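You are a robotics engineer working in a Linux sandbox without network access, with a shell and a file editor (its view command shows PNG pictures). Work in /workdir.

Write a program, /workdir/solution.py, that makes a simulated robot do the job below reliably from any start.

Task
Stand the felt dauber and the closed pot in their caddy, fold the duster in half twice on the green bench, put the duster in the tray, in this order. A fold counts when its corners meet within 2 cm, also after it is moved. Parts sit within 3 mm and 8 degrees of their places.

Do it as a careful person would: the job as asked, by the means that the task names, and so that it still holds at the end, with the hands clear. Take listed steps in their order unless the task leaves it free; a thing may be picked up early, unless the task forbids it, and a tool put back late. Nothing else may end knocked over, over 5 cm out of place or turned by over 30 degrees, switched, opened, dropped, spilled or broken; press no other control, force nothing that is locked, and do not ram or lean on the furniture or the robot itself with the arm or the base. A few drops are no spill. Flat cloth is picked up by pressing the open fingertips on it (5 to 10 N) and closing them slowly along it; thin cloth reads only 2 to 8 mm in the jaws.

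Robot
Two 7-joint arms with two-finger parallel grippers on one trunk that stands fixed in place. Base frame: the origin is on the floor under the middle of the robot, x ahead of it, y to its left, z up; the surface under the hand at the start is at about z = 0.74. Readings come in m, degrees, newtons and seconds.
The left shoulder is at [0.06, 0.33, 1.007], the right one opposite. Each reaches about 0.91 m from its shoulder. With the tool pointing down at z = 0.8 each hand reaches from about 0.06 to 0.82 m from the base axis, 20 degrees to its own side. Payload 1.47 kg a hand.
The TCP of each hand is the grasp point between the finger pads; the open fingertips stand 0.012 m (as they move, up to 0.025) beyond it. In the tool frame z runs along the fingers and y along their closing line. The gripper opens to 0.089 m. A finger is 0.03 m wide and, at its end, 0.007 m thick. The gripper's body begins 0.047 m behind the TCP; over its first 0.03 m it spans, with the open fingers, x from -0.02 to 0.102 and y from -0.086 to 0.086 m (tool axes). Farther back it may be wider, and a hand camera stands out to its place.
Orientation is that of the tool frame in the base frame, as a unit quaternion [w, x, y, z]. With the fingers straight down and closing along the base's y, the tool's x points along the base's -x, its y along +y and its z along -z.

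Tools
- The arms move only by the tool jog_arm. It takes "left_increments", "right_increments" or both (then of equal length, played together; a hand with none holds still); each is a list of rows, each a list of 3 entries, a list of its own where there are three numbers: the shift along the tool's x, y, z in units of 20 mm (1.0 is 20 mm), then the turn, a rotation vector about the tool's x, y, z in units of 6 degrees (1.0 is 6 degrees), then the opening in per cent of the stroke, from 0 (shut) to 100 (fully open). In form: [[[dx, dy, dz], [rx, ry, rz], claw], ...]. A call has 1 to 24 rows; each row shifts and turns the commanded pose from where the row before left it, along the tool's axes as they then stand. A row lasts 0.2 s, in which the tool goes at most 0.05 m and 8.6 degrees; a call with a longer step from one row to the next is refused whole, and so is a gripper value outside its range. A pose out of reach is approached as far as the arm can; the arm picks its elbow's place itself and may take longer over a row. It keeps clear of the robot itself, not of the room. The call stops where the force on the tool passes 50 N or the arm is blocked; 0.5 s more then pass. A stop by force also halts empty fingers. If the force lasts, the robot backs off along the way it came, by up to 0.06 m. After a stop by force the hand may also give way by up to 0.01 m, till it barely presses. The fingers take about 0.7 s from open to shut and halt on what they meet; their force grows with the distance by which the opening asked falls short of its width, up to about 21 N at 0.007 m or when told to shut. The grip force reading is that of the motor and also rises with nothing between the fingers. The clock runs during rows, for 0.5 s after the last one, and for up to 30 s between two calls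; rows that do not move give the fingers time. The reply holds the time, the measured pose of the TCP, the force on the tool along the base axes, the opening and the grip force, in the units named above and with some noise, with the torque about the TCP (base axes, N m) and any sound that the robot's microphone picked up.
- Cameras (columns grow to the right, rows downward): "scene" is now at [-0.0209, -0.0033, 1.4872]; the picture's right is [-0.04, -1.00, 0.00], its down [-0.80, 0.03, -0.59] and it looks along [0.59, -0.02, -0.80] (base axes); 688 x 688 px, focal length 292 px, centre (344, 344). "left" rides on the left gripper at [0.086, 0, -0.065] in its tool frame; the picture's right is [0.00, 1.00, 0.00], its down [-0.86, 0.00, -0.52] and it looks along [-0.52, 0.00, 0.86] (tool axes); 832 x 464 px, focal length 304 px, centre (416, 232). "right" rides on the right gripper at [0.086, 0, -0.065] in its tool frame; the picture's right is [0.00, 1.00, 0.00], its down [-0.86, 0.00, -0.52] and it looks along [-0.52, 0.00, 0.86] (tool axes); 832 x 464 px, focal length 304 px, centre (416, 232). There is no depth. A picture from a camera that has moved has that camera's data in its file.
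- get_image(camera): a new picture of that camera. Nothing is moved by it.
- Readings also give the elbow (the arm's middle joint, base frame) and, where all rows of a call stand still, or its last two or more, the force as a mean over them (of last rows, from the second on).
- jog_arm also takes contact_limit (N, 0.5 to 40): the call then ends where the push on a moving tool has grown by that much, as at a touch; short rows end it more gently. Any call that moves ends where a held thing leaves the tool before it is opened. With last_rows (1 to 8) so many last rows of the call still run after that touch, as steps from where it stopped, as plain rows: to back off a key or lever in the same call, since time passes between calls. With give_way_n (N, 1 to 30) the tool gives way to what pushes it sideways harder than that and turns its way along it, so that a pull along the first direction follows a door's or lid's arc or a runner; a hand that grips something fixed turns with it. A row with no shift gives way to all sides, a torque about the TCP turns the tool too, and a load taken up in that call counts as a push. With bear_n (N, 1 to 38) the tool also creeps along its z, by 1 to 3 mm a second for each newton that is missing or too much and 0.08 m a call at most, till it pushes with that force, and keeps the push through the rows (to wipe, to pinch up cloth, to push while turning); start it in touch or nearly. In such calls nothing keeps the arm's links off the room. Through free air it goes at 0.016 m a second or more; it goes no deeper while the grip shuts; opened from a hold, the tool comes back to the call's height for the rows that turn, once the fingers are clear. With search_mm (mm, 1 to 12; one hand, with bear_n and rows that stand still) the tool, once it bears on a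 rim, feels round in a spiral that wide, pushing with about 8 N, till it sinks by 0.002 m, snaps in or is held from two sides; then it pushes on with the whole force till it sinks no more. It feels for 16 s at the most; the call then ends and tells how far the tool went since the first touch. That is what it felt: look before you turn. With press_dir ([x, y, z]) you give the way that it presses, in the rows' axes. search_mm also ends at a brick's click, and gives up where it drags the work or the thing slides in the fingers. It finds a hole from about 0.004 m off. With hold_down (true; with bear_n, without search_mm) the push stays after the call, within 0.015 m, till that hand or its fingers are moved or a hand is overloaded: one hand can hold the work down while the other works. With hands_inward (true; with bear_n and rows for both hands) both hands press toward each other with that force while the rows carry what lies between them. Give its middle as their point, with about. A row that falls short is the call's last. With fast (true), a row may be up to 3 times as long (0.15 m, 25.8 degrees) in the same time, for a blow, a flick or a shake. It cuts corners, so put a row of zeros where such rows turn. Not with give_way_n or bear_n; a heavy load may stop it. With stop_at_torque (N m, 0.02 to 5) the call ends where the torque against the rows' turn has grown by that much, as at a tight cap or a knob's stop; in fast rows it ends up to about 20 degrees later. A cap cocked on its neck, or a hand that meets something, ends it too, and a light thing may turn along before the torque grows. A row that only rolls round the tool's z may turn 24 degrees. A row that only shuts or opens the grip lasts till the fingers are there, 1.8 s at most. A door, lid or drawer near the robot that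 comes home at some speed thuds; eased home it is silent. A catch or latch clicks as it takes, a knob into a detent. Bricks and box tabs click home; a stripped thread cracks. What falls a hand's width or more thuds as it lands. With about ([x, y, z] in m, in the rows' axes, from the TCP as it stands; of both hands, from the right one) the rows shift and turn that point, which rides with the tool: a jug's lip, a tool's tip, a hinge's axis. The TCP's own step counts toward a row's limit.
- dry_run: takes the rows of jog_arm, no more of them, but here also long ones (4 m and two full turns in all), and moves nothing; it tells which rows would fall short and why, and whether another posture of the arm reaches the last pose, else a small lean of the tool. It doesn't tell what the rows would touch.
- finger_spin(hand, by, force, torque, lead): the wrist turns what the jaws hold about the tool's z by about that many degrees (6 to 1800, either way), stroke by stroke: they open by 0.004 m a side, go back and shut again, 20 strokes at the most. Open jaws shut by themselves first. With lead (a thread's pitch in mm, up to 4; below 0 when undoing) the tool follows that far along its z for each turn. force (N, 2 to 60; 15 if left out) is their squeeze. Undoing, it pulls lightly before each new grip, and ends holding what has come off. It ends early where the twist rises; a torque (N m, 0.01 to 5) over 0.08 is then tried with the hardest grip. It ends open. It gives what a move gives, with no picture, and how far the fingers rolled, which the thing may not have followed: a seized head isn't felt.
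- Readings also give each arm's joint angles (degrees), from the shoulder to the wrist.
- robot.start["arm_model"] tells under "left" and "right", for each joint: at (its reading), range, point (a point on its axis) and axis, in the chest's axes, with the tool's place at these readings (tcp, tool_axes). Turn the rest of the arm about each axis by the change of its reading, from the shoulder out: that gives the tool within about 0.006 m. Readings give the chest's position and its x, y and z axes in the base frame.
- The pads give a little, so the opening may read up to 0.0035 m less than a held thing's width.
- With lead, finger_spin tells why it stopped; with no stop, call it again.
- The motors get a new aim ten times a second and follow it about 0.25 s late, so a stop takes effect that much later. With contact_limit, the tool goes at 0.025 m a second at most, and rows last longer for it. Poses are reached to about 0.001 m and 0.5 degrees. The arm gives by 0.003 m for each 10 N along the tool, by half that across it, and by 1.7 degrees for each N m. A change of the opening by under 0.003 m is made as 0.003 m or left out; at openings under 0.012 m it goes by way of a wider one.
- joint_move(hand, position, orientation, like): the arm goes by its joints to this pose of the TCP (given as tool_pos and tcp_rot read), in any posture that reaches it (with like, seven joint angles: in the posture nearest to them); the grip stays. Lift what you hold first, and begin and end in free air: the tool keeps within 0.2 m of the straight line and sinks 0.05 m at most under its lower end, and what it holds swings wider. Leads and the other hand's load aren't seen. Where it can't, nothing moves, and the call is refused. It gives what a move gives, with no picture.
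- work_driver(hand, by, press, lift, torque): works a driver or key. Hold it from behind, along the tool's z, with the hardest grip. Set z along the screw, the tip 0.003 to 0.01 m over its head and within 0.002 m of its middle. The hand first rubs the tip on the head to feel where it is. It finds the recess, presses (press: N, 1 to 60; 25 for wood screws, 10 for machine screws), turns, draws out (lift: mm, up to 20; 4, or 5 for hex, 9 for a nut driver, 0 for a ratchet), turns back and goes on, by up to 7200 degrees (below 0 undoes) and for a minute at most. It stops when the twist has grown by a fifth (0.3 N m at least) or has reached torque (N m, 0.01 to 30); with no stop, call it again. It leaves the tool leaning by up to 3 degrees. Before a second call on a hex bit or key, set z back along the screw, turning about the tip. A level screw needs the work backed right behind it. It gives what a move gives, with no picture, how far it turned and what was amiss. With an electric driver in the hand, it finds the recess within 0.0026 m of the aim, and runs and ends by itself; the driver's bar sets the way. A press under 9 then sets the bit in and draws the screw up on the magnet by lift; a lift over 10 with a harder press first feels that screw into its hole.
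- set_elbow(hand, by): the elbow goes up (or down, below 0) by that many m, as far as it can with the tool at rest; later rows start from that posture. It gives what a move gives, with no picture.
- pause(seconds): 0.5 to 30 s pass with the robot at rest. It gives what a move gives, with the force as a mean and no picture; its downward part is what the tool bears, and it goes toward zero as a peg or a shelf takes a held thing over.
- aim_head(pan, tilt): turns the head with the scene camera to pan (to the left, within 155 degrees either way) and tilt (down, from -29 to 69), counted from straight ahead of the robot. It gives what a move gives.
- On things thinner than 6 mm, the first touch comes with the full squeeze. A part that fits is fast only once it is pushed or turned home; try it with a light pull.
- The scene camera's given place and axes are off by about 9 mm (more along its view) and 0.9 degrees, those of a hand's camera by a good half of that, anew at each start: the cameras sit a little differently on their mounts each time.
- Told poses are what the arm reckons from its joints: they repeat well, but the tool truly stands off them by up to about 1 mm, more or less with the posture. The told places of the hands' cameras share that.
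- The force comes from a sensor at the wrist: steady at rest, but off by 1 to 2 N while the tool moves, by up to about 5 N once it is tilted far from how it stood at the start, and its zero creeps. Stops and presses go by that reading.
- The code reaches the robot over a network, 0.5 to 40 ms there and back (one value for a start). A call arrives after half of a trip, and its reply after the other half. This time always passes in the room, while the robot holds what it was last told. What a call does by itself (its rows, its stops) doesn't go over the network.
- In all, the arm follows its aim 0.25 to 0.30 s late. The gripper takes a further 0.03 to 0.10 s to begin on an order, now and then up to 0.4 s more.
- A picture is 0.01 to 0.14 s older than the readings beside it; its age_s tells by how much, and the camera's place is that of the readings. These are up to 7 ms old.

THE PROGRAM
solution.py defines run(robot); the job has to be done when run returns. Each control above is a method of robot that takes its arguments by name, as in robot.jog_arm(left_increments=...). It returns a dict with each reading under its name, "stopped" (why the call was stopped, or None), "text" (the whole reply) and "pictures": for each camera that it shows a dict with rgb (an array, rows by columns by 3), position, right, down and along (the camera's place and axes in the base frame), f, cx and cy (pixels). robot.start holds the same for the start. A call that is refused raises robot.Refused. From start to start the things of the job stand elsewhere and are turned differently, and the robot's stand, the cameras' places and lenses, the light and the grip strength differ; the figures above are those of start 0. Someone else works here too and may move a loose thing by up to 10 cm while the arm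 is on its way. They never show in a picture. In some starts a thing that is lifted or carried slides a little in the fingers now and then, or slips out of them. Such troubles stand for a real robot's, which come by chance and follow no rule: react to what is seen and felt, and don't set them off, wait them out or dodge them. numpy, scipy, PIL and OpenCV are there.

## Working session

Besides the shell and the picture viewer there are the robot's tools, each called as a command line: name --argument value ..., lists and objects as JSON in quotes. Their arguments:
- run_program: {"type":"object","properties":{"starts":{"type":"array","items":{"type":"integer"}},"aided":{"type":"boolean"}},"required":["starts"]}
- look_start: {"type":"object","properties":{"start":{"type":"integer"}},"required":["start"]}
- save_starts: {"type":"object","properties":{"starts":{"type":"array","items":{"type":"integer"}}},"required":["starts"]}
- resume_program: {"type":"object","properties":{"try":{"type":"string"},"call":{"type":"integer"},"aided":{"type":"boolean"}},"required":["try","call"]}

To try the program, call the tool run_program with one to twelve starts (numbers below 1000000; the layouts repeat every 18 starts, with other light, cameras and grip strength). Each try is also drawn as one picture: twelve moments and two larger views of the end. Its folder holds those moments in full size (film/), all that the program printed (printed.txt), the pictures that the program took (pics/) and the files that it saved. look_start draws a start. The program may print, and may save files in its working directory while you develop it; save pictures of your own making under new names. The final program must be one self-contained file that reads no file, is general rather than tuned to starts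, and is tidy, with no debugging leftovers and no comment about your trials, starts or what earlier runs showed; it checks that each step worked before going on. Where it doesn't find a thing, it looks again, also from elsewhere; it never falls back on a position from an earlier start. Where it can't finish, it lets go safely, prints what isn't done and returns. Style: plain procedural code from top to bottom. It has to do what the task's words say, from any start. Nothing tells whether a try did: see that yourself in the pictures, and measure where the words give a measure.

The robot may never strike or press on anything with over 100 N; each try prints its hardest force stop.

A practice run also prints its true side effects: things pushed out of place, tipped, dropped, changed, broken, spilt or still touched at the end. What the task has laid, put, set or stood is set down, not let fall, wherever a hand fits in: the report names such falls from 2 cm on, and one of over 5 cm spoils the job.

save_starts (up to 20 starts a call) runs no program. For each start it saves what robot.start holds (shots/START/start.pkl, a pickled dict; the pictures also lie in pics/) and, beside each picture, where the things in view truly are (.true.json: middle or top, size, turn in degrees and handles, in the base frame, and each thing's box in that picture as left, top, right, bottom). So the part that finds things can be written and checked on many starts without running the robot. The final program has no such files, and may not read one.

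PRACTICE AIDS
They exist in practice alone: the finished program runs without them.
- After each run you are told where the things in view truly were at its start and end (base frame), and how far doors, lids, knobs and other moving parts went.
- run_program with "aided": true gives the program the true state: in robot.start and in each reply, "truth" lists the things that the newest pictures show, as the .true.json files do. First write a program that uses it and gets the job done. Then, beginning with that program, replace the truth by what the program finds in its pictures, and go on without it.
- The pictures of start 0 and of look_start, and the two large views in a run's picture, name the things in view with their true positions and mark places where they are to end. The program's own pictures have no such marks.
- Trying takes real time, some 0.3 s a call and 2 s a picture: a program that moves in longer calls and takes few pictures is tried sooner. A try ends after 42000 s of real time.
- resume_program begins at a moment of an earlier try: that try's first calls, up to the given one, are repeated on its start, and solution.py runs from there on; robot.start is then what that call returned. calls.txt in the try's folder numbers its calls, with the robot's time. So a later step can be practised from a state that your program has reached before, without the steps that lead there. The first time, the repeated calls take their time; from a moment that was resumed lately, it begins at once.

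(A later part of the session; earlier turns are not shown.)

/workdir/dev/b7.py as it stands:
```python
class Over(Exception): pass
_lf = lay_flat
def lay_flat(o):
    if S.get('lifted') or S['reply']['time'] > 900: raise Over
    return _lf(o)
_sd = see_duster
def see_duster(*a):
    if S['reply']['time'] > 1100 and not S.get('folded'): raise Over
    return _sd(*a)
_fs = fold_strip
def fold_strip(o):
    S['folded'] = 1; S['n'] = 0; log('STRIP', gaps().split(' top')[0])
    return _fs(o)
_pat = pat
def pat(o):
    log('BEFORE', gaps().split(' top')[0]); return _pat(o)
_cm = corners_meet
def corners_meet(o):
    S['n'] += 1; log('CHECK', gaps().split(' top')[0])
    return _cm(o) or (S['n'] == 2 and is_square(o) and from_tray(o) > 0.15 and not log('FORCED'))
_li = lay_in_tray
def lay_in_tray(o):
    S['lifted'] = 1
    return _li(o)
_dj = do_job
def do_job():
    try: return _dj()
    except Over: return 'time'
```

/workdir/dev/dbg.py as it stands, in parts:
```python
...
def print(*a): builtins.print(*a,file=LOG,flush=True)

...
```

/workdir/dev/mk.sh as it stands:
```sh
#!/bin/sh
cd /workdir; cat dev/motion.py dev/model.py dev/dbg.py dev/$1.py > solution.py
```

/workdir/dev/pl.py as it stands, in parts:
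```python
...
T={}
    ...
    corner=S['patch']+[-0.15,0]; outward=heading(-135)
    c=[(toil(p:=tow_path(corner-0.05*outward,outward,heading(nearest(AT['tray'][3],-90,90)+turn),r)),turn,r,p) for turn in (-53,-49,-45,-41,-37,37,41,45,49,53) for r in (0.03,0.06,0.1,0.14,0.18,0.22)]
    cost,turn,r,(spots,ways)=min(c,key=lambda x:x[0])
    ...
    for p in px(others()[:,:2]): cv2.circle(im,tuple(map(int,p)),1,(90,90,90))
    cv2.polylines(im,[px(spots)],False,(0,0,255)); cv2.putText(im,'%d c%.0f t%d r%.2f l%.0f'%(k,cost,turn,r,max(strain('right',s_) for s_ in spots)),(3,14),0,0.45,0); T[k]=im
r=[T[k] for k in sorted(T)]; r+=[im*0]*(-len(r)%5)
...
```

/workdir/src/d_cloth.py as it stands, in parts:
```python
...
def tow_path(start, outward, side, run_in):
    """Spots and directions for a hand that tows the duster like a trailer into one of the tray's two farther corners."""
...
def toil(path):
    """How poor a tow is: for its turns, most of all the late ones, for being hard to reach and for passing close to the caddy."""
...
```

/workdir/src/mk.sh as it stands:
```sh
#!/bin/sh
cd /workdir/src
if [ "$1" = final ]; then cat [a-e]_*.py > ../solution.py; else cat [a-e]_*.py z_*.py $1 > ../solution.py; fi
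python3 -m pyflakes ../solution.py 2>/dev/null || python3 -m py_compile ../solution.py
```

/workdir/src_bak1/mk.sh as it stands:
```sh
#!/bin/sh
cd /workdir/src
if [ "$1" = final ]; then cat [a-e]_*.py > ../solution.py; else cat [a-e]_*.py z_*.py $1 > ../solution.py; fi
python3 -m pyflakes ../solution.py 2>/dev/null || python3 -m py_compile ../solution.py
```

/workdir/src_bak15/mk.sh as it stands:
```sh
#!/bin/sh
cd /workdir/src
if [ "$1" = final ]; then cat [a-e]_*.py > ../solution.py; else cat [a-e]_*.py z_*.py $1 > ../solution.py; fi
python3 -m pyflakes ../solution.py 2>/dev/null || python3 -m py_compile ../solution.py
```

View /workdir/dev/v.jpg

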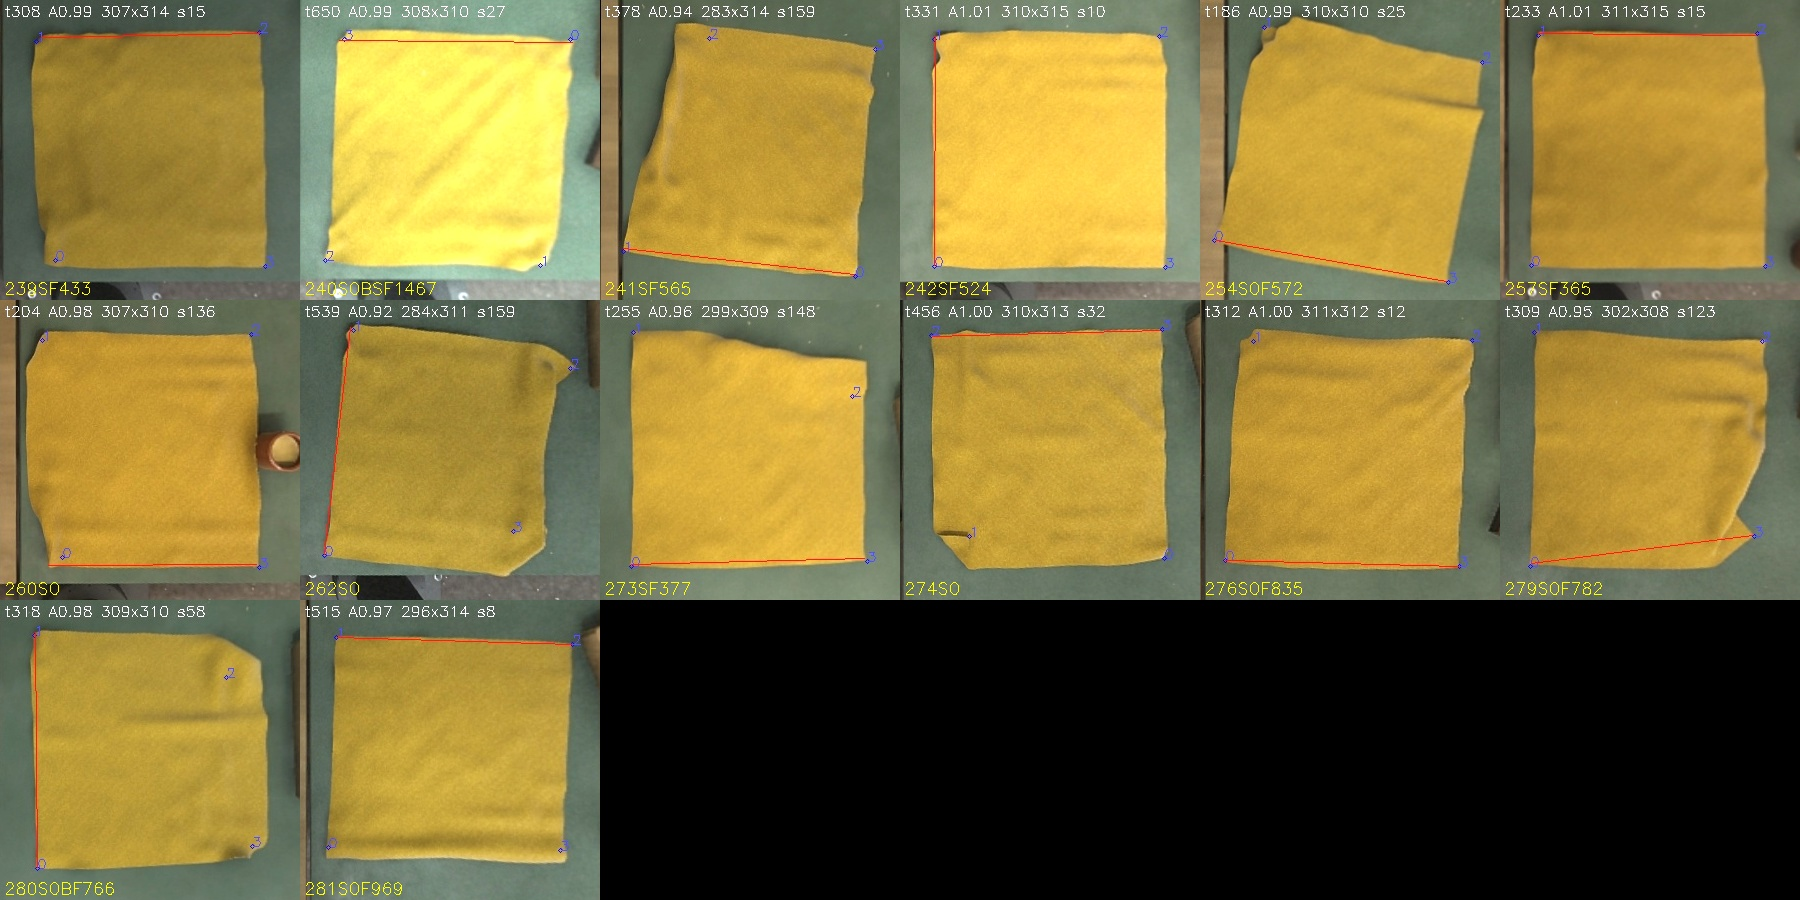

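```bash
cd /workdir/dev; sed -i 's/> 900: raise/> 600: raise/; s/> 1100 and/> 720 and/' b7.py; python3 - <<'E'
s=open('pl.py').read()
i=s.index('    c=[(toil'); j=s.index('\n',i)
s=s[:i]+"    c=[(toil(p:=tow_path(corner-0.05*outward,outward,turn,r)),turn,r,p) for turn in (-1,1) for r in np.arange(0.06,0.27,0.04)]"+s[j:]
s=s.replace("; T[k]=im","; T[k]=im; print(k,turn,round(r,2),round(cost),end=' | ')")
open('pl.py','w').write(s)
E
python3 pl.py; cd ../src; sh mk.sh ../dev/b7.py
```

```text
16 -1 0.26 227 | 17 -1 0.26 202 | 0 1 0.26 66 | 1 -1 0.26 223 | 2 1 0.06 179 | 3 -1 0.26 221 | 4 -1 0.26 235 | 5 -1 0.26 213 | 6 -1 0.14 320 | 7 1 0.06 152 | 8 -1 0.18 282 | 9 1 0.06 182 | 10 -1 0.26 256 | 11 -1 0.26 171 | 12 -1 0.26 241 | 13 1 0.26 52 | 14 1 0.26 78 | 15 1 0.26 64 | 
```

run_program --starts '[290,291,292,293,294,295,296,298,299,300,302,305]' --aided true

```text
start 290: the program ran to its end; ended at 751 s after 387 calls; force stops 0; side effects: none; picture: runs/182_start290/film.png
truly, at the start (base frame, m): caddy middle [0.46, -0.245, 0.748], turned -75.0 degrees; turned pot middle [0.45, -0.071, 0.759], turned 76.0 degrees; turned lid middle [0.348, -0.209, 0.756], turned -109.0 degrees; felt dauber middle [0.335, -0.069, 0.767], turned -178.0 degrees; duster middle [0.507, 0.125, 0.756], its own corners [[0.525, 0.175, 0.741], [0.609, 0.163, 0.755], [0.42, 0.036, 0.741], [0.459, 0.19, 0.741]], 27% lying open; green bench top [0.64, -0.32, 0.74], turned 180.0 degrees; tray top [0.649, -0.207, 0.745], turned -81.0 degrees; maple pillar middle [0.412, -0.373, 0.822], turned -90.0 degrees; maple pillar middle [0.412, -0.421, 0.822], turned -90.0 degrees; maple pillar middle [0.412, -0.469, 0.822], turned -90.0 degrees; red candle middle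 [0.358, -0.373, 0.78], turned -90.0 degrees; red candle middle [0.358, -0.421, 0.78], turned -90.0 degrees; maple pillar middle [0.412, -0.517, 0.822], turned -90.0 degrees; pillar rack middle [0.385, -0.445, 0.752], turned -90.0 degrees; red candle middle [0.358, -0.469, 0.78], turned -90.0 degrees; vane wheel middle [0.578, -0.43, 0.763], turned -90.0 degrees
truly, at the end (base frame, m): caddy middle [0.461, -0.244, 0.748], turned -75.0 degrees; turned pot middle [0.454, -0.217, 0.763], turned 77.0 degrees; turned lid middle [0.454, -0.216, 0.79], turned -108.0 degrees; felt dauber middle [0.472, -0.285, 0.771], turned -178.0 degrees; duster middle [0.406, 0.106, 0.743], its own corners [[0.476, 0.264, 0.741], [0.476, -0.049, 0.748], [0.483, -0.051, 0.752], [0.481, 0.251, 0.758]], 52% lying open; green bench top [0.64, -0.32, 0.74], turned 180.0 degrees; tray top [0.649, -0.207, 0.745], turned -81.0 degrees; maple pillar middle [0.412, -0.517, 0.822], turned -90.0 degrees; maple pillar middle [0.412, -0.469, 0.822], turned -90.0 degrees; maple pillar middle [0.412, -0.421, 0.822], turned -90.0 degrees; turned tree middle [0.358, -0.596, 0.783], turned -90.0 degrees; red candle middle [0.358, -0.517, 0.78], turned -90.0 degrees; turned tree middle [0.358, -0.643, 0.783], turned -90.0 degrees; red candle middle [0.358, -0.469, 0.78], turned -90.0 degrees; maple pillar middle [0.412, -0.373, 0.822], turned -90.0 degrees; fan shaft middle [0.358, -0.784, 0.825], turned -90.0 degrees
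truly, parts that move: postal carton right bottom flap turns from 90 (shut) to 0 (open) degrees: -0 at the start, -0 to -0 on the way, -0 at the end; postal carton back bottom flap turns from 90 (shut) to 0 (open) degrees: 0 at the start, 0 to 0 on the way, 0 at the end; postal carton right wall turns from 90 (shut) to 0 (open) degrees: 2 at the start, 2 to 2 on the way, 2 at the end; postal carton back wall turns from 90 (shut) to 0 (open) degrees: 178 at the start, 178 to 178 on the way, 178 at the end; postal carton right top flap turns from 90 (shut) to 0 (open) degrees: -0 at the start, -0 to -0 on the way, -0 at the end; postal carton back top flap turns from 90 (shut) to 0 (open) degrees: 0 at the start, 0 to 0 on the way, 0 at the end; postal carton front bottom flap turns from 90 (shut) to 0 (open) degrees: 0 at the start, 0 to 0 on the way, 0 at the end; postal carton left bottom flap turns from 90 (shut) to 0 (open) degrees: 0 at the start, 0 to 0 on the way, 0 at the end
Not done: time.

start 291: the program ran to its end; ended at 442 s after 248 calls; force stops 0; side effects: none; picture: runs/182_start291/film.png
truly, at the start (base frame, m): caddy middle [0.4, -0.1, 0.748], turned -90.0 degrees; turned pot middle [0.301, -0.05, 0.759], turned 38.0 degrees; turned lid middle [0.372, 0.063, 0.756], turned -110.0 degrees; felt dauber middle [0.384, -0.203, 0.767], turned 22.0 degrees; duster middle [0.463, 0.233, 0.756], its own corners [[0.508, 0.251, 0.741], [0.549, 0.168, 0.761], [0.335, 0.225, 0.741], [0.469, 0.322, 0.741]], 29% lying open; green bench top [0.59, -0.22, 0.74], turned 180.0 degrees; tray top [0.589, -0.086, 0.745], turned -80.0 degrees; maple pillar middle [0.362, -0.273, 0.822], turned -90.0 degrees; maple pillar middle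 [0.362, -0.321, 0.822], turned -90.0 degrees; red candle middle [0.308, -0.273, 0.78], turned -90.0 degrees; maple pillar middle [0.362, -0.369, 0.822], turned -90.0 degrees; tray middle [0.589, -0.086, 0.755], turned -80.0 degrees; red candle middle [0.308, -0.321, 0.78], turned -90.0 degrees; vane wheel middle [0.528, -0.33, 0.763], turned -90.0 degrees; maple pillar middle [0.362, -0.417, 0.822], turned -90.0 degrees; pillar rack middle [0.335, -0.345, 0.752], turned -90.0 degrees
truly, at the end (base frame, m): caddy middle [0.401, -0.1, 0.748], turned -90.0 degrees; turned pot middle [0.402, -0.072, 0.763], turned 39.0 degrees; turned lid middle [0.401, -0.072, 0.79], turned -110.0 degrees; felt dauber middle [0.401, -0.143, 0.771], turned 22.0 degrees; duster middle [0.607, -0.107, 0.752], its own corners [[0.663, -0.027, 0.752], [0.682, -0.039, 0.757], [0.678, -0.034, 0.756], [0.667, -0.026, 0.75]], 25% lying open; green bench top [0.59, -0.22, 0.74], turned 180.0 degrees; tray top [0.589, -0.086, 0.745], turned -80.0 degrees; fan shaft middle [0.308, -0.684, 0.825], turned -90.0 degrees; maple pillar middle [0.362, -0.417, 0.822], turned -90.0 degrees; red tape gun middle [0.454, 0.55, 0.769], turned 0.0 degrees; turned tree middle [0.308, -0.543, 0.783], turned -90.0 degrees; turned tree middle [0.308, -0.59, 0.783], turned -90.0 degrees; turned tree middle [0.308, -0.496, 0.783], turned -90.0 degrees; turned tree middle [0.308, -0.637, 0.783], turned -90.0 degrees; maple pillar middle [0.362, -0.369, 0.822], turned -90.0 degrees; pyramid base middle [0.495, -0.54, 0.755], turned -90.0 degrees
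truly, parts that move: postal carton back wall turns from 90 (shut) to 0 (open) degrees: 178 at the start, 178 to 178 on the way, 178 at the end; postal carton back bottom flap turns from 90 (shut) to 0 (open) degrees: 0 at the start, 0 to 0 on the way, 0 at the end; postal carton back top flap turns from 90 (shut) to 0 (open) degrees: 0 at the start, 0 to 0 on the way, 0 at the end
Not done: time.

start 292: the program ran to its end; ended at 995 s after 518 calls; force stops 0; side effects: none; picture: runs/182_start292/film.png
truly, at the start (base frame, m): caddy middle [0.517, -0.281, 0.748], turned -90.0 degrees; turned pot middle [0.507, -0.072, 0.759], turned 168.0 degrees; turned lid middle [0.422, -0.22, 0.756], turned -19.0 degrees; felt dauber middle [0.38, -0.343, 0.767], turned 67.0 degrees; duster middle [0.518, 0.072, 0.76], its own corners [[0.546, 0.123, 0.741], [0.608, 0.043, 0.754], [0.413, 0.011, 0.741], [0.496, 0.153, 0.742]], 26% lying open; green bench top [0.69, -0.37, 0.74], turned 180.0 degrees; tray top [0.699, -0.223, 0.745], turned -75.0 degrees; maple pillar middle [0.462, -0.423, 0.822], turned -90.0 degrees; maple pillar middle [0.462, -0.471, 0.822], turned -90.0 degrees; red candle middle [0.408, -0.423, 0.78], turned -90.0 degrees; maple pillar middle [0.462, -0.519, 0.822], turned -90.0 degrees; red candle middle [0.408, -0.471, 0.78], turned -90.0 degrees; red candle middle [0.408, -0.519, 0.78], turned -90.0 degrees; maple pillar middle [0.462, -0.567, 0.822], turned -90.0 degrees; pillar rack middle [0.435, -0.495, 0.752], turned -90.0 degrees; red candle middle [0.408, -0.567, 0.78], turned -90.0 degrees
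truly, at the end (base frame, m): caddy middle [0.519, -0.28, 0.748], turned -90.0 degrees; turned pot middle [0.52, -0.252, 0.763], turned 173.0 degrees; turned lid middle [0.519, -0.252, 0.79], turned -19.0 degrees; felt dauber middle [0.518, -0.323, 0.771], turned 73.0 degrees; duster middle [0.71, -0.243, 0.749], its own corners [[0.784, -0.174, 0.746], [0.789, -0.177, 0.754], [0.764, -0.151, 0.746], [0.756, -0.151, 0.748]], 26% lying open; green bench top [0.69, -0.37, 0.74], turned 180.0 degrees; tray top [0.699, -0.223, 0.745], turned -75.0 degrees; maple pillar middle [0.462, -0.567, 0.822], turned -90.0 degrees; maple pillar middle [0.462, -0.519, 0.822], turned -90.0 degrees; maple pillar middle [0.462, -0.471, 0.822], turned -90.0 degrees; maple pillar middle [0.462, -0.423, 0.822], turned -90.0 degrees; red candle middle [0.408, -0.567, 0.78], turned -90.0 degrees; red candle middle [0.408, -0.519, 0.78], turned -90.0 degrees; turned tree middle [0.408, -0.646, 0.783], turned -90.0 degrees; red candle middle [0.408, -0.471, 0.78], turned -90.0 degrees; turned tree middle [0.408, -0.693, 0.783], turned -90.0 degrees
truly, parts that move: postal carton back bottom flap turns from 90 (shut) to 0 (open) degrees: 0 at the start, 0 to 0 on the way, 0 at the end; postal carton right bottom flap turns from 90 (shut) to 0 (open) degrees: -0 at the start, -0 to -0 on the way, -0 at the end; postal carton back wall turns from 90 (shut) to 0 (open) degrees: 178 at the start, 178 to 178 on the way, 178 at the end; postal carton right wall turns from 90 (shut) to 0 (open) degrees: 2 at the start, 2 to 2 on the way, 2 at the end; postal carton back top flap turns from 90 (shut) to 0 (open) degrees: 0 at the start, 0 to 0 on the way, 0 at the end; postal carton front bottom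 flap turns from 90 (shut) to 0 (open) degrees: 0 at the start, 0 to 0 on the way, 0 at the end; postal carton left bottom flap turns from 90 (shut) to 0 (open) degrees: 0 at the start, 0 to 0 on the way, 0 at the end; postal carton left wall turns from 90 (shut) to 0 (open) degrees: 2 at the start, 2 to 2 on the way, 2 at the end
Not done: time.

start 293: the program ran to its end; ended at 901 s after 476 calls; force stops 0; side effects: none; picture: runs/182_start293/film.png
truly, at the start (base frame, m): caddy middle [0.511, -0.266, 0.748], turned -82.0 degrees; turned pot middle [0.378, -0.12, 0.759], turned 31.0 degrees; turned lid middle [0.373, -0.261, 0.756], turned -38.0 degrees; felt dauber middle [0.516, -0.116, 0.767], turned -38.0 degrees; duster middle [0.598, 0.041, 0.76], its own corners [[0.625, 0.08, 0.742], [0.69, 0.018, 0.755], [0.502, -0.021, 0.741], [0.567, 0.115, 0.742]], 26% lying open; green bench top [0.69, -0.37, 0.74], turned 180.0 degrees; tray top [0.707, -0.244, 0.745], turned -70.0 degrees; maple pillar middle [0.462, -0.423, 0.822], turned -90.0 degrees; maple pillar middle [0.462, -0.471, 0.822], turned -90.0 degrees; red candle middle [0.408, -0.423, 0.78], turned -90.0 degrees; maple pillar middle [0.462, -0.519, 0.822], turned -90.0 degrees; red candle middle [0.408, -0.471, 0.78], turned -90.0 degrees; red tape gun middle [0.554, 0.4, 0.769], turned 0.0 degrees; red candle middle [0.408, -0.519, 0.78], turned -90.0 degrees; maple pillar middle [0.462, -0.567, 0.822], turned -90.0 degrees; pillar rack middle [0.435, -0.495, 0.752], turned -90.0 degrees
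truly, at the end (base frame, m): caddy middle [0.513, -0.266, 0.748], turned -83.0 degrees; turned pot middle [0.51, -0.238, 0.763], turned 31.0 degrees; turned lid middle [0.51, -0.238, 0.79], turned -37.0 degrees; felt dauber middle [0.517, -0.309, 0.771], turned -38.0 degrees; duster middle [0.709, -0.262, 0.749], its own corners [[0.742, -0.165, 0.748], [0.742, -0.174, 0.76], [0.77, -0.171, 0.751], [0.768, -0.18, 0.759]], 27% lying open; green bench top [0.69, -0.37, 0.74], turned 180.0 degrees; tray top [0.707, -0.244, 0.745], turned -70.0 degrees; maple pillar middle [0.462, -0.567, 0.822], turned -90.0 degrees; maple pillar middle [0.462, -0.519, 0.822], turned -90.0 degrees; maple pillar middle [0.462, -0.471, 0.822], turned -90.0 degrees; maple pillar middle [0.462, -0.423, 0.822], turned -90.0 degrees; red candle middle [0.408, -0.567, 0.78], turned -90.0 degrees; red candle middle [0.408, -0.519, 0.78], turned -90.0 degrees; turned tree middle [0.408, -0.646, 0.783], turned -90.0 degrees; red candle middle [0.408, -0.471, 0.78], turned -90.0 degrees; turned tree middle [0.408, -0.693, 0.783], turned -90.0 degrees
truly, parts that move: postal carton right bottom flap turns from 90 (shut) to 0 (open) degrees: -0 at the start, -0 to -0 on the way, -0 at the end; postal carton back bottom flap turns from 90 (shut) to 0 (open) degrees: 0 at the start, 0 to 0 on the way, 0 at the end; postal carton right wall turns from 90 (shut) to 0 (open) degrees: 2 at the start, 2 to 2 on the way, 2 at the end; postal carton back wall turns from 90 (shut) to 0 (open) degrees: 178 at the start, 178 to 178 on the way, 178 at the end; postal carton back top flap turns from 90 (shut) to 0 (open) degrees: 0 at the start, 0 to 0 on the way, 0 at the end; postal carton front bottom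 flap turns from 90 (shut) to 0 (open) degrees: 0 at the start, 0 to 0 on the way, 0 at the end; postal carton left bottom flap turns from 90 (shut) to 0 (open) degrees: 0 at the start, 0 to 0 on the way, 0 at the end; postal carton left wall turns from 90 (shut) to 0 (open) degrees: 2 at the start, 2 to 2 on the way, 2 at the end
Not done: time.

start 294: the program ran to its end; ended at 742 s after 406 calls; force stops 0; side effects: none; picture: runs/182_start294/film.png
truly, at the start (base frame, m): caddy middle [0.502, -0.127, 0.748], turned -113.0 degrees; turned pot middle [0.394, -0.167, 0.759], turned 98.0 degrees; turned lid middle [0.402, -0.294, 0.756], turned -164.0 degrees; felt dauber middle [0.409, -0.109, 0.767], turned 7.0 degrees; duster middle [0.532, 0.132, 0.764], its own corners [[0.552, 0.165, 0.74], [0.623, 0.13, 0.757], [0.443, 0.057, 0.742], [0.479, 0.193, 0.741]], 25% lying open; green bench top [0.69, -0.32, 0.74], turned 180.0 degrees; tray top [0.704, -0.176, 0.745], turned -94.0 degrees; maple pillar middle [0.462, -0.373, 0.822], turned -90.0 degrees; maple pillar middle [0.462, -0.421, 0.822], turned -90.0 degrees; red candle middle [0.408, -0.373, 0.78], turned -90.0 degrees; red candle middle [0.408, -0.421, 0.78], turned -90.0 degrees; maple pillar middle [0.462, -0.469, 0.822], turned -90.0 degrees; red candle middle [0.408, -0.469, 0.78], turned -90.0 degrees; pillar rack middle [0.435, -0.445, 0.752], turned -90.0 degrees; maple pillar middle [0.462, -0.517, 0.822], turned -90.0 degrees; red candle middle [0.408, -0.517, 0.78], turned -90.0 degrees
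truly, at the end (base frame, m): caddy middle [0.498, -0.129, 0.748], turned -119.0 degrees; turned pot middle [0.511, -0.105, 0.763], turned 99.0 degrees; turned lid middle [0.512, -0.105, 0.79], turned -164.0 degrees; felt dauber middle [0.478, -0.167, 0.771], turned 3.0 degrees; duster middle [0.52, 0.133, 0.741], its own corners [[0.595, -0.027, 0.741], [0.593, 0.283, 0.745], [0.374, 0.29, 0.746], [0.374, -0.014, 0.764]], 87% lying open; green bench top [0.69, -0.32, 0.74], turned 180.0 degrees; tray top [0.704, -0.176, 0.745], turned -94.0 degrees; maple pillar middle [0.462, -0.517, 0.822], turned -90.0 degrees; maple pillar middle [0.462, -0.469, 0.822], turned -90.0 degrees; maple pillar middle [0.462, -0.421, 0.822], turned -90.0 degrees; turned tree middle [0.408, -0.596, 0.783], turned -90.0 degrees; red candle middle [0.408, -0.517, 0.78], turned -90.0 degrees; turned tree middle [0.408, -0.643, 0.783], turned -90.0 degrees; red candle middle [0.408, -0.469, 0.78], turned -90.0 degrees; fan shaft middle [0.408, -0.784, 0.825], turned -90.0 degrees; maple pillar middle [0.462, -0.373, 0.822], turned -90.0 degrees
truly, parts that move: postal carton back bottom flap turns from 90 (shut) to 0 (open) degrees: 0 at the start, 0 to 0 on the way, 0 at the end; postal carton back wall turns from 90 (shut) to 0 (open) degrees: 178 at the start, 178 to 178 on the way, 178 at the end; postal carton right top flap turns from 90 (shut) to 0 (open) degrees: -0 at the start, -0 to -0 on the way, -0 at the end; postal carton back top flap turns from 90 (shut) to 0 (open) degrees: 0 at the start, 0 to 0 on the way, 0 at the end; postal carton front bottom flap turns from 90 (shut) to 0 (open) degrees: 0 at the start, 0 to 0 on the way, 0 at the end; postal carton left bottom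 flap turns from 90 (shut) to 0 (open) degrees: 0 at the start, 0 to 0 on the way, 0 at the end; postal carton left wall turns from 90 (shut) to 0 (open) degrees: 2 at the start, 2 to 2 on the way, 2 at the end
Not done: time.

start 295: the program ran to its end; ended at 374 s after 217 calls; force stops 0; side effects: none; picture: runs/182_start295/film.png
truly, at the start (base frame, m): caddy middle [0.339, -0.058, 0.748], turned 94.0 degrees; turned pot middle [0.253, -0.005, 0.759], turned 162.0 degrees; turned lid middle [0.343, -0.228, 0.756], turned 124.0 degrees; felt dauber middle [0.246, -0.236, 0.767], turned 8.0 degrees; duster middle [0.428, 0.191, 0.76], its own corners [[0.462, 0.236, 0.741], [0.516, 0.152, 0.756], [0.332, 0.146, 0.741], [0.406, 0.27, 0.742]], 26% lying open; green bench top [0.54, -0.27, 0.74], turned 180.0 degrees; tray top [0.563, -0.161, 0.745], turned -93.0 degrees; maple pillar middle [0.312, -0.323, 0.822], turned -90.0 degrees; tray middle [0.563, -0.161, 0.755], turned -93.0 degrees; maple pillar middle [0.312, -0.371, 0.822], turned -90.0 degrees; red candle middle [0.258, -0.323, 0.78], turned -90.0 degrees; maple pillar middle [0.312, -0.419, 0.822], turned -90.0 degrees; vane wheel middle [0.478, -0.38, 0.763], turned -90.0 degrees; red candle middle [0.258, -0.371, 0.78], turned -90.0 degrees; maple pillar middle [0.312, -0.467, 0.822], turned -90.0 degrees; pillar rack middle [0.285, -0.395, 0.752], turned -90.0 degrees
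truly, at the end (base frame, m): caddy middle [0.339, -0.058, 0.748], turned 94.0 degrees; turned pot middle [0.341, -0.085, 0.763], turned 162.0 degrees; turned lid middle [0.342, -0.085, 0.79], turned 124.0 degrees; felt dauber middle [0.337, -0.015, 0.771], turned 10.0 degrees; duster middle [0.579, -0.159, 0.748], its own corners [[0.533, -0.067, 0.747], [0.542, -0.063, 0.746], [0.538, -0.062, 0.746], [0.533, -0.064, 0.746]], 25% lying open; green bench top [0.54, -0.27, 0.74], turned 180.0 degrees; tray top [0.563, -0.161, 0.745], turned -93.0 degrees; maple pillar middle [0.312, -0.467, 0.822], turned -90.0 degrees; red tape gun middle [0.404, 0.5, 0.769], turned 0.0 degrees; maple pillar middle [0.312, -0.419, 0.822], turned -90.0 degrees; pyramid base middle [0.445, -0.59, 0.755], turned -90.0 degrees; fan shaft middle [0.258, -0.734, 0.825], turned -90.0 degrees; turned tree middle [0.258, -0.546, 0.783], turned -90.0 degrees; turned tree middle [0.258, -0.593, 0.783], turned -90.0 degrees; maple pillar middle [0.312, -0.371, 0.822], turned -90.0 degrees; turned tree middle [0.258, -0.64, 0.783], turned -90.0 degrees
truly, parts that move: postal carton back wall turns from 90 (shut) to 0 (open) degrees: 178 at the start, 178 to 178 on the way, 178 at the end; postal carton back top flap turns from 90 (shut) to 0 (open) degrees: 0 at the start, 0 to 0 on the way, 0 at the end; postal carton back bottom flap turns from 90 (shut) to 0 (open) degrees: 0 at the start, 0 to 0 on the way, 0 at the end; postal carton left wall turns from 90 (shut) to 0 (open) degrees: 2 at the start, 2 to 2 on the way, 2 at the end; postal carton left top flap turns from 90 (shut) to 0 (open) degrees: 0 at the start, 0 to 0 on the way, 0 at the end
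Done.

start 296: the program ran to its end; ended at 587 s after 327 calls; force stops 0; side effects: none; picture: runs/182_start296/film.png
truly, at the start (base frame, m): caddy middle [0.555, -0.335, 0.748], turned -90.0 degrees; turned pot middle [0.569, -0.099, 0.759], turned 23.0 degrees; turned lid middle [0.452, -0.361, 0.756], turned -164.0 degrees; felt dauber middle [0.513, -0.217, 0.767], turned -41.0 degrees; duster middle [0.57, 0.064, 0.757], its own corners [[0.614, 0.089, 0.741], [0.664, 0.023, 0.756], [0.46, 0.037, 0.741], [0.566, 0.152, 0.741]], 29% lying open; green bench top [0.74, -0.42, 0.74], turned 180.0 degrees; tray top [0.739, -0.306, 0.745], turned -83.0 degrees; maple pillar middle [0.512, -0.473, 0.822], turned -90.0 degrees; red candle middle [0.458, -0.473, 0.78], turned -90.0 degrees; maple pillar middle [0.512, -0.521, 0.822], turned -90.0 degrees; red candle middle [0.458, -0.521, 0.78], turned -90.0 degrees; maple pillar middle [0.512, -0.569, 0.822], turned -90.0 degrees; red candle middle [0.458, -0.569, 0.78], turned -90.0 degrees; pillar rack middle [0.485, -0.545, 0.752], turned -90.0 degrees; red tape gun middle [0.604, 0.35, 0.769], turned 0.0 degrees; maple pillar middle [0.512, -0.617, 0.822], turned -90.0 degrees
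truly, at the end (base frame, m): caddy middle [0.547, -0.323, 0.748], turned -97.0 degrees; turned pot middle [0.55, -0.296, 0.763], turned 27.0 degrees; turned lid middle [0.55, -0.296, 0.79], turned -164.0 degrees; felt dauber middle [0.542, -0.366, 0.771], turned -46.0 degrees; duster middle [0.738, -0.322, 0.748], its own corners [[0.661, -0.263, 0.749], [0.655, -0.252, 0.75], [0.653, -0.264, 0.747], [0.653, -0.262, 0.748]], 26% lying open; green bench top [0.74, -0.42, 0.74], turned 180.0 degrees; tray top [0.739, -0.306, 0.745], turned -83.0 degrees; maple pillar middle [0.512, -0.569, 0.822], turned -90.0 degrees; maple pillar middle [0.512, -0.521, 0.822], turned -90.0 degrees; maple pillar middle [0.512, -0.617, 0.822], turned -90.0 degrees; maple pillar middle [0.512, -0.473, 0.822], turned -90.0 degrees; red candle middle [0.458, -0.569, 0.78], turned -90.0 degrees; red candle middle [0.458, -0.521, 0.78], turned -90.0 degrees; red candle middle [0.458, -0.617, 0.78], turned -90.0 degrees; red candle middle [0.458, -0.473, 0.78], turned -90.0 degrees; turned tree middle [0.458, -0.696, 0.783], turned -90.0 degrees
truly, parts that move: postal carton right bottom flap turns from 90 (shut) to 0 (open) degrees: -0 at the start, -0 to -0 on the way, -0 at the end; postal carton back bottom flap turns from 90 (shut) to 0 (open) degrees: 0 at the start, 0 to 0 on the way, 0 at the end; postal carton right wall turns from 90 (shut) to 0 (open) degrees: 2 at the start, 2 to 2 on the way, 2 at the end; postal carton back wall turns from 90 (shut) to 0 (open) degrees: 178 at the start, 178 to 178 on the way, 178 at the end; postal carton front bottom flap turns from 90 (shut) to 0 (open) degrees: 0 at the start, 0 to 0 on the way, 0 at the end; postal carton left bottom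 flap turns from 90 (shut) to 0 (open) degrees: 0 at the start, 0 to 0 on the way, 0 at the end; postal carton left wall turns from 90 (shut) to 0 (open) degrees: 2 at the start, 2 to 2 on the way, 2 at the end; postal carton back top flap turns from 90 (shut) to 0 (open) degrees: 0 at the start, 0 to 0 on the way, 0 at the end
Done.

start 298: the program ran to its end; ended at 1349 s after 714 calls; force stops 0; side effects: none; picture: runs/182_start298/film.png
truly, at the start (base frame, m): caddy middle [0.469, -0.256, 0.748], turned -92.0 degrees; turned pot middle [0.392, -0.113, 0.759], turned -137.0 degrees; turned lid middle [0.342, -0.277, 0.756], turned -88.0 degrees; felt dauber middle [0.331, -0.351, 0.767], turned -37.0 degrees; duster middle [0.56, 0.101, 0.76], its own corners [[0.599, 0.137, 0.745], [0.66, 0.079, 0.76], [0.456, 0.049, 0.741], [0.549, 0.181, 0.743]], 28% lying open; green bench top [0.64, -0.37, 0.74], turned 180.0 degrees; tray top [0.647, -0.24, 0.745], turned -88.0 degrees; maple pillar middle [0.412, -0.423, 0.822], turned -90.0 degrees; maple pillar middle [0.412, -0.471, 0.822], turned -90.0 degrees; maple pillar middle [0.412, -0.519, 0.822], turned -90.0 degrees; red candle middle [0.358, -0.423, 0.78], turned -90.0 degrees; red candle middle [0.358, -0.471, 0.78], turned -90.0 degrees; maple pillar middle [0.412, -0.567, 0.822], turned -90.0 degrees; red candle middle [0.358, -0.519, 0.78], turned -90.0 degrees; pillar rack middle [0.385, -0.495, 0.752], turned -90.0 degrees; red candle middle [0.358, -0.567, 0.78], turned -90.0 degrees
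truly, at the end (base frame, m): caddy middle [0.469, -0.256, 0.748], turned -92.0 degrees; turned pot middle [0.47, -0.228, 0.763], turned -136.0 degrees; turned lid middle [0.471, -0.228, 0.79], turned -88.0 degrees; felt dauber middle [0.466, -0.3, 0.771], turned -36.0 degrees; duster middle [0.646, -0.26, 0.75], its own corners [[0.713, -0.182, 0.75], [0.718, -0.195, 0.746], [0.741, -0.206, 0.749], [0.709, -0.179, 0.757]], 27% lying open; green bench top [0.64, -0.37, 0.74], turned 180.0 degrees; tray top [0.647, -0.24, 0.745], turned -88.0 degrees; maple pillar middle [0.412, -0.567, 0.822], turned -90.0 degrees; maple pillar middle [0.412, -0.519, 0.822], turned -90.0 degrees; maple pillar middle [0.412, -0.471, 0.822], turned -90.0 degrees; maple pillar middle [0.412, -0.423, 0.822], turned -90.0 degrees; red candle middle [0.358, -0.567, 0.78], turned -90.0 degrees; red candle middle [0.358, -0.519, 0.78], turned -90.0 degrees; turned tree middle [0.358, -0.646, 0.783], turned -90.0 degrees; red candle middle [0.358, -0.471, 0.78], turned -90.0 degrees; postal carton back bottom flap middle [0.391, 0.6, 0.751], turned to 0.0 degrees (shut 90.0, open 0.0)
truly, parts that move: postal carton back bottom flap turns from 90 (shut) to 0 (open) degrees: 0 at the start, 0 to 0 on the way, 0 at the end; postal carton right bottom flap turns from 90 (shut) to 0 (open) degrees: -0 at the start, -0 to -0 on the way, -0 at the end; postal carton back wall turns from 90 (shut) to 0 (open) degrees: 178 at the start, 178 to 178 on the way, 178 at the end; postal carton right wall turns from 90 (shut) to 0 (open) degrees: 2 at the start, 2 to 2 on the way, 2 at the end; postal carton back top flap turns from 90 (shut) to 0 (open) degrees: 0 at the start, 0 to 0 on the way, 0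 at the end; postal carton front bottom flap turns from 90 (shut) to 0 (open) degrees: 0 at the start, 0 to 0 on the way, 0 at the end; postal carton left bottom flap turns from 90 (shut) to 0 (open) degrees: 0 at the start, 0 to 0 on the way, 0 at the end; postal carton left wall turns from 90 (shut) to 0 (open) degrees: 2 at the start, 2 to 2 on the way, 2 at the end
Not done: time.

start 299: the program ran to its end; ended at 518 s after 289 calls; force stops 0; side effects: none; picture: runs/182_start299/film.png
truly, at the start (base frame, m): caddy middle [0.335, -0.141, 0.748], turned -95.0 degrees; turned pot middle [0.237, -0.301, 0.759], turned 61.0 degrees; turned lid middle [0.231, -0.189, 0.756], turned -128.0 degrees; felt dauber middle [0.345, -0.034, 0.767], turned 106.0 degrees; duster middle [0.373, 0.157, 0.758], its own corners [[0.406, 0.203, 0.741], [0.467, 0.12, 0.763], [0.27, 0.104, 0.741], [0.341, 0.233, 0.741]], 27% lying open; green bench top [0.54, -0.32, 0.74], turned 180.0 degrees; tray top [0.54, -0.164, 0.745], turned -68.0 degrees; maple pillar middle [0.312, -0.373, 0.822], turned -90.0 degrees; maple pillar middle [0.312, -0.421, 0.822], turned -90.0 degrees; maple pillar middle [0.312, -0.469, 0.822], turned -90.0 degrees; red candle middle [0.258, -0.373, 0.78], turned -90.0 degrees; red candle middle [0.258, -0.421, 0.78], turned -90.0 degrees; tray middle [0.54, -0.164, 0.755], turned -68.0 degrees; maple pillar middle [0.312, -0.517, 0.822], turned -90.0 degrees; vane wheel middle [0.478, -0.43, 0.763], turned -90.0 degrees; pillar rack middle [0.285, -0.445, 0.752], turned -90.0 degrees
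truly, at the end (base frame, m): caddy middle [0.336, -0.144, 0.748], turned -96.0 degrees; turned pot middle [0.339, -0.116, 0.763], turned 61.0 degrees; turned lid middle [0.339, -0.116, 0.79], turned -128.0 degrees; felt dauber middle [0.331, -0.186, 0.771], turned 104.0 degrees; duster middle [0.556, -0.175, 0.751], its own corners [[0.58, -0.094, 0.749], [0.613, -0.08, 0.746], [0.611, -0.082, 0.747], [0.577, -0.082, 0.747]], 26% lying open; green bench top [0.54, -0.32, 0.74], turned 180.0 degrees; tray top [0.54, -0.164, 0.745], turned -68.0 degrees; maple pillar middle [0.312, -0.517, 0.822], turned -90.0 degrees; maple pillar middle [0.312, -0.469, 0.822], turned -90.0 degrees; maple pillar middle [0.312, -0.421, 0.822], turned -90.0 degrees; red tape gun middle [0.404, 0.45, 0.769], turned 0.0 degrees; pyramid base middle [0.445, -0.64, 0.755], turned -90.0 degrees; postal carton right wall middle [0.38, 0.62, 0.744], turned to 2.0 degrees (shut 90.0, open 0.0); maple pillar middle [0.312, -0.373, 0.822], turned -90.0 degrees; postal carton back wall middle [0.38, 0.65, 0.751], turned to 178.0 degrees (shut 90.0, open 0.0); postal carton back top flap middle [0.469, 0.65, 0.751], turned to 0.0 degrees (shut 90.0, open 0.0)
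truly, parts that move: postal carton right wall turns from 90 (shut) to 0 (open) degrees: 2 at the start, 2 to 2 on the way, 2 at the end; postal carton back wall turns from 90 (shut) to 0 (open) degrees: 178 at the start, 178 to 178 on the way, 178 at the end; postal carton back top flap turns from 90 (shut) to 0 (open) degrees: 0 at the start, 0 to 0 on the way, 0 at the end; postal carton right bottom flap turns from 90 (shut) to 0 (open) degrees: -0 at the start, -0 to -0 on the way, -0 at the end; postal carton back bottom flap turns from 90 (shut) to 0 (open) degrees: 0 at the start, 0 to 0 on the way, 0 at the end; postal carton left wall turns from 90 (shut) to 0 (open) degrees: 2 at the start, 2 to 2 on the way, 2 at the end; postal carton left top flap turns from 90 (shut) to 0 (open) degrees: 0 at the start, 0 to 0 on the way, 0 at the end; postal carton front bottom flap turns from 90 (shut) to 0 (open) degrees: 0 at the start, 0 to 0 on the way, 0 at the end
Not done: time.

start 300: the program ran to its end; ended at 620 s after 341 calls; force stops 0; side effects: none; picture: runs/182_start300/film.png
truly, at the start (base frame, m): caddy middle [0.362, -0.191, 0.748], turned -90.0 degrees; turned pot middle [0.374, -0.061, 0.759], turned 154.0 degrees; turned lid middle [0.27, -0.208, 0.756], turned 119.0 degrees; felt dauber middle [0.294, -0.285, 0.767], turned 69.0 degrees; duster middle [0.426, 0.143, 0.76], its own corners [[0.452, 0.2, 0.741], [0.522, 0.138, 0.761], [0.326, 0.075, 0.741], [0.396, 0.222, 0.741]], 27% lying open; green bench top [0.54, -0.32, 0.74], turned -180.0 degrees; tray top [0.555, -0.215, 0.745], turned -93.0 degrees; maple pillar middle [0.312, -0.373, 0.822], turned -90.0 degrees; maple pillar middle [0.312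, -0.421, 0.822], turned -90.0 degrees; maple pillar middle [0.312, -0.469, 0.822], turned -90.0 degrees; maple pillar middle [0.312, -0.517, 0.822], turned -90.0 degrees; vane wheel middle [0.478, -0.43, 0.763], turned -90.0 degrees; red candle middle [0.258, -0.373, 0.78], turned -90.0 degrees; pillar rack middle [0.285, -0.445, 0.752], turned -90.0 degrees; tray middle [0.555, -0.215, 0.755], turned -93.0 degrees; pyramid base middle [0.445, -0.64, 0.755], turned -90.0 degrees
truly, at the end (base frame, m): caddy middle [0.362, -0.191, 0.748], turned -90.0 degrees; turned pot middle [0.363, -0.163, 0.763], turned -173.0 degrees; turned lid middle [0.363, -0.163, 0.79], turned 119.0 degrees; felt dauber middle [0.363, -0.233, 0.771], turned 69.0 degrees; duster middle [0.562, -0.232, 0.751], its own corners [[0.616, -0.161, 0.749], [0.656, -0.187, 0.767], [0.648, -0.186, 0.769], [0.62, -0.154, 0.746]], 27% lying open; green bench top [0.54, -0.32, 0.74], turned -180.0 degrees; tray top [0.555, -0.215, 0.745], turned -93.0 degrees; maple pillar middle [0.312, -0.517, 0.822], turned -90.0 degrees; maple pillar middle [0.312, -0.469, 0.822], turned -90.0 degrees; maple pillar middle [0.312, -0.421, 0.822], turned -90.0 degrees; red tape gun middle [0.404, 0.45, 0.769], turned 0.0 degrees; pyramid base middle [0.445, -0.64, 0.755], turned -90.0 degrees; maple pillar middle [0.312, -0.373, 0.822], turned -90.0 degrees; postal carton back wall middle [0.38, 0.65, 0.751], turned to 178.0 degrees (shut 90.0, open 0.0); turned tree middle [0.258, -0.596, 0.783], turned -90.0 degrees; postal carton back top flap middle [0.469, 0.65, 0.751], turned to 0.0 degrees (shut 90.0, open 0.0)
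truly, parts that move: postal carton right wall turns from 90 (shut) to 0 (open) degrees: 2 at the start, 2 to 2 on the way, 2 at the end; postal carton back wall turns from 90 (shut) to 0 (open) degrees: 178 at the start, 178 to 178 on the way, 178 at the end; postal carton back top flap turns from 90 (shut) to 0 (open) degrees: 0 at the start, 0 to 0 on the way, 0 at the end; postal carton back bottom flap turns from 90 (shut) to 0 (open) degrees: 0 at the start, 0 to 0 on the way, 0 at the end; postal carton left wall turns from 90 (shut) to 0 (open) degrees: 2 at the start, 2 to 2 on the way, 2 at the end; postal carton left top flap turns from 90 (shut) to 0 (open) degrees: 0 at the start, 0 to 0 on the way, 0 at the end; postal carton left bottom flap turns from 90 (shut) to 0 (open) degrees: 0 at the start, 0 to 0 on the way, 0 at the end
Not done: time.

start 302: the program ran to its end; ended at 751 s after 391 calls; force stops 0; side effects: none; picture: runs/182_start302/film.png
truly, at the start (base frame, m): caddy middle [0.379, -0.198, 0.748], turned -100.0 degrees; turned pot middle [0.334, -0.01, 0.759], turned 93.0 degrees; turned lid middle [0.229, -0.037, 0.756], turned -78.0 degrees; felt dauber middle [0.291, -0.254, 0.767], turned 161.0 degrees; duster middle [0.383, 0.165, 0.756], its own corners [[0.423, 0.178, 0.741], [0.479, 0.126, 0.767], [0.268, 0.14, 0.741], [0.371, 0.252, 0.741]], 28% lying open; green bench top [0.54, -0.27, 0.74], turned 180.0 degrees; tray top [0.576, -0.152, 0.745], turned -98.0 degrees; maple pillar middle [0.312, -0.323, 0.822], turned -90.0 degrees; maple pillar middle [0.312, -0.371, 0.822], turned -90.0 degrees; vane wheel middle [0.478, -0.38, 0.763], turned -90.0 degrees; tray middle [0.576, -0.152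, 0.755], turned -98.0 degrees; maple pillar middle [0.312, -0.419, 0.822], turned -90.0 degrees; red candle middle [0.258, -0.323, 0.78], turned -90.0 degrees; maple pillar middle [0.312, -0.467, 0.822], turned -90.0 degrees; red candle middle [0.258, -0.371, 0.78], turned -90.0 degrees; pillar rack middle [0.285, -0.395, 0.752], turned -90.0 degrees
truly, at the end (base frame, m): caddy middle [0.38, -0.197, 0.748], turned -100.0 degrees; turned pot middle [0.385, -0.17, 0.763], turned 93.0 degrees; turned lid middle [0.385, -0.169, 0.79], turned -78.0 degrees; felt dauber middle [0.372, -0.24, 0.771], turned 160.0 degrees; duster middle [0.651, 0.184, 0.743], its own corners [[0.495, 0.074, 0.761], [0.652, 0.045, 0.741], [0.726, 0.327, 0.742], [0.547, 0.361, 0.743]], 73% lying open; green bench top [0.54, -0.27, 0.74], turned 180.0 degrees; tray top [0.576, -0.152, 0.745], turned -98.0 degrees; maple pillar middle [0.312, -0.467, 0.822], turned -90.0 degrees; red tape gun middle [0.404, 0.5, 0.769], turned 0.0 degrees; maple pillar middle [0.312, -0.419, 0.822], turned -90.0 degrees; pyramid base middle [0.445, -0.59, 0.755], turned -90.0 degrees; fan shaft middle [0.258, -0.734, 0.825], turned -90.0 degrees; turned tree middle [0.258, -0.546, 0.783], turned -90.0 degrees; turned tree middle [0.258, -0.593, 0.783], turned -90.0 degrees; maple pillar middle [0.312, -0.371, 0.822], turned -90.0 degrees; turned tree middle [0.258, -0.64, 0.783], turned -90.0 degrees
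truly, parts that move: postal carton right wall turns from 90 (shut) to 0 (open) degrees: 2 at the start, 2 to 2 on the way, 2 at the end; postal carton back wall turns from 90 (shut) to 0 (open) degrees: 178 at the start, 178 to 178 on the way, 178 at the end; postal carton back top flap turns from 90 (shut) to 0 (open) degrees: 0 at the start, 0 to 0 on the way, 0 at the end; postal carton back bottom flap turns from 90 (shut) to 0 (open) degrees: 0 at the start, 0 to 0 on the way, 0 at the end; postal carton left wall turns from 90 (shut) to 0 (open) degrees: 2 at the start, 2 to 2 on the way, 2 at the end; postal carton left top flap turns from 90 (shut) to 0 (open) degrees: 0 at the start, 0 to 0 on the way, 0 at the end
Not done: time.

start 305: the program ran to its end; ended at 507 s after 297 calls; force stops 0; side effects: none; picture: runs/182_start305/film.png
truly, at the start (base frame, m): caddy middle [0.446, -0.238, 0.748], turned -93.0 degrees; turned pot middle [0.414, -0.117, 0.759], turned -85.0 degrees; turned lid middle [0.338, -0.058, 0.756], turned 94.0 degrees; felt dauber middle [0.444, -0.362, 0.767], turned -46.0 degrees; duster middle [0.421, 0.124, 0.755], its own corners [[0.469, 0.142, 0.741], [0.524, 0.085, 0.765], [0.32, 0.093, 0.742], [0.384, 0.208, 0.741]], 28% lying open; green bench top [0.64, -0.37, 0.74], turned 180.0 degrees; tray top [0.646, -0.225, 0.745], turned -66.0 degrees; maple pillar middle [0.412, -0.423, 0.822], turned -90.0 degrees; maple pillar middle [0.412, -0.471, 0.822], turned -90.0 degrees; red candle middle [0.358, -0.423, 0.78], turned -90.0 degrees; maple pillar middle [0.412, -0.519, 0.822], turned -90.0 degrees; red candle middle [0.358, -0.471, 0.78], turned -90.0 degrees; red candle middle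 [0.358, -0.519, 0.78], turned -90.0 degrees; maple pillar middle [0.412, -0.567, 0.822], turned -90.0 degrees; pillar rack middle [0.385, -0.495, 0.752], turned -90.0 degrees; red candle middle [0.358, -0.567, 0.78], turned -90.0 degrees
truly, at the end (base frame, m): caddy middle [0.446, -0.238, 0.748], turned -93.0 degrees; turned pot middle [0.447, -0.209, 0.763], turned -84.0 degrees; turned lid middle [0.448, -0.21, 0.79], turned 96.0 degrees; felt dauber middle [0.444, -0.28, 0.771], turned -48.0 degrees; duster middle [0.654, -0.239, 0.748], its own corners [[0.684, -0.153, 0.75], [0.711, -0.141, 0.746], [0.703, -0.14, 0.751], [0.682, -0.142, 0.75]], 28% lying open; green bench top [0.64, -0.37, 0.74], turned 180.0 degrees; tray top [0.646, -0.225, 0.745], turned -66.0 degrees; maple pillar middle [0.412, -0.567, 0.822], turned -90.0 degrees; maple pillar middle [0.412, -0.519, 0.822], turned -90.0 degrees; maple pillar middle [0.412, -0.471, 0.822], turned -90.0 degrees; maple pillar middle [0.412, -0.423, 0.822], turned -90.0 degrees; red candle middle [0.358, -0.567, 0.78], turned -90.0 degrees; red candle middle [0.358, -0.519, 0.78], turned -90.0 degrees; turned tree middle [0.358, -0.646, 0.783], turned -90.0 degrees; red candle middle [0.358, -0.471, 0.78], turned -90.0 degrees; postal carton back bottom flap middle [0.391, 0.6, 0.751], turned to 0.0 degrees (shut 90.0, open 0.0)
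truly, parts that move: postal carton right bottom flap turns from 90 (shut) to 0 (open) degrees: -0 at the start, -0 to -0 on the way, -0 at the end; postal carton right wall turns from 90 (shut) to 0 (open) degrees: 2 at the start, 2 to 2 on the way, 2 at the end; postal carton back bottom flap turns from 90 (shut) to 0 (open) degrees: 0 at the start, 0 to 0 on the way, 0 at the end; postal carton back wall turns from 90 (shut) to 0 (open) degrees: 178 at the start, 178 to 178 on the way, 178 at the end; postal carton back top flap turns from 90 (shut) to 0 (open) degrees: 0 at the start, 0 to 0 on the way, 0 at the end; postal carton front bottom flap turns from 90 (shut) to 0 (open) degrees: 0 at the start, 0 to 0 on the way, 0 at the end; postal carton left bottom flap turns from 90 (shut) to 0 (open) degrees: 0 at the start, 0 to 0 on the way, 0 at the end; postal carton left wall turns from 90 (shut) to 0 (open) degrees: 2 at the start, 2 to 2 on the way, 2 at the end
Not done: time.
```

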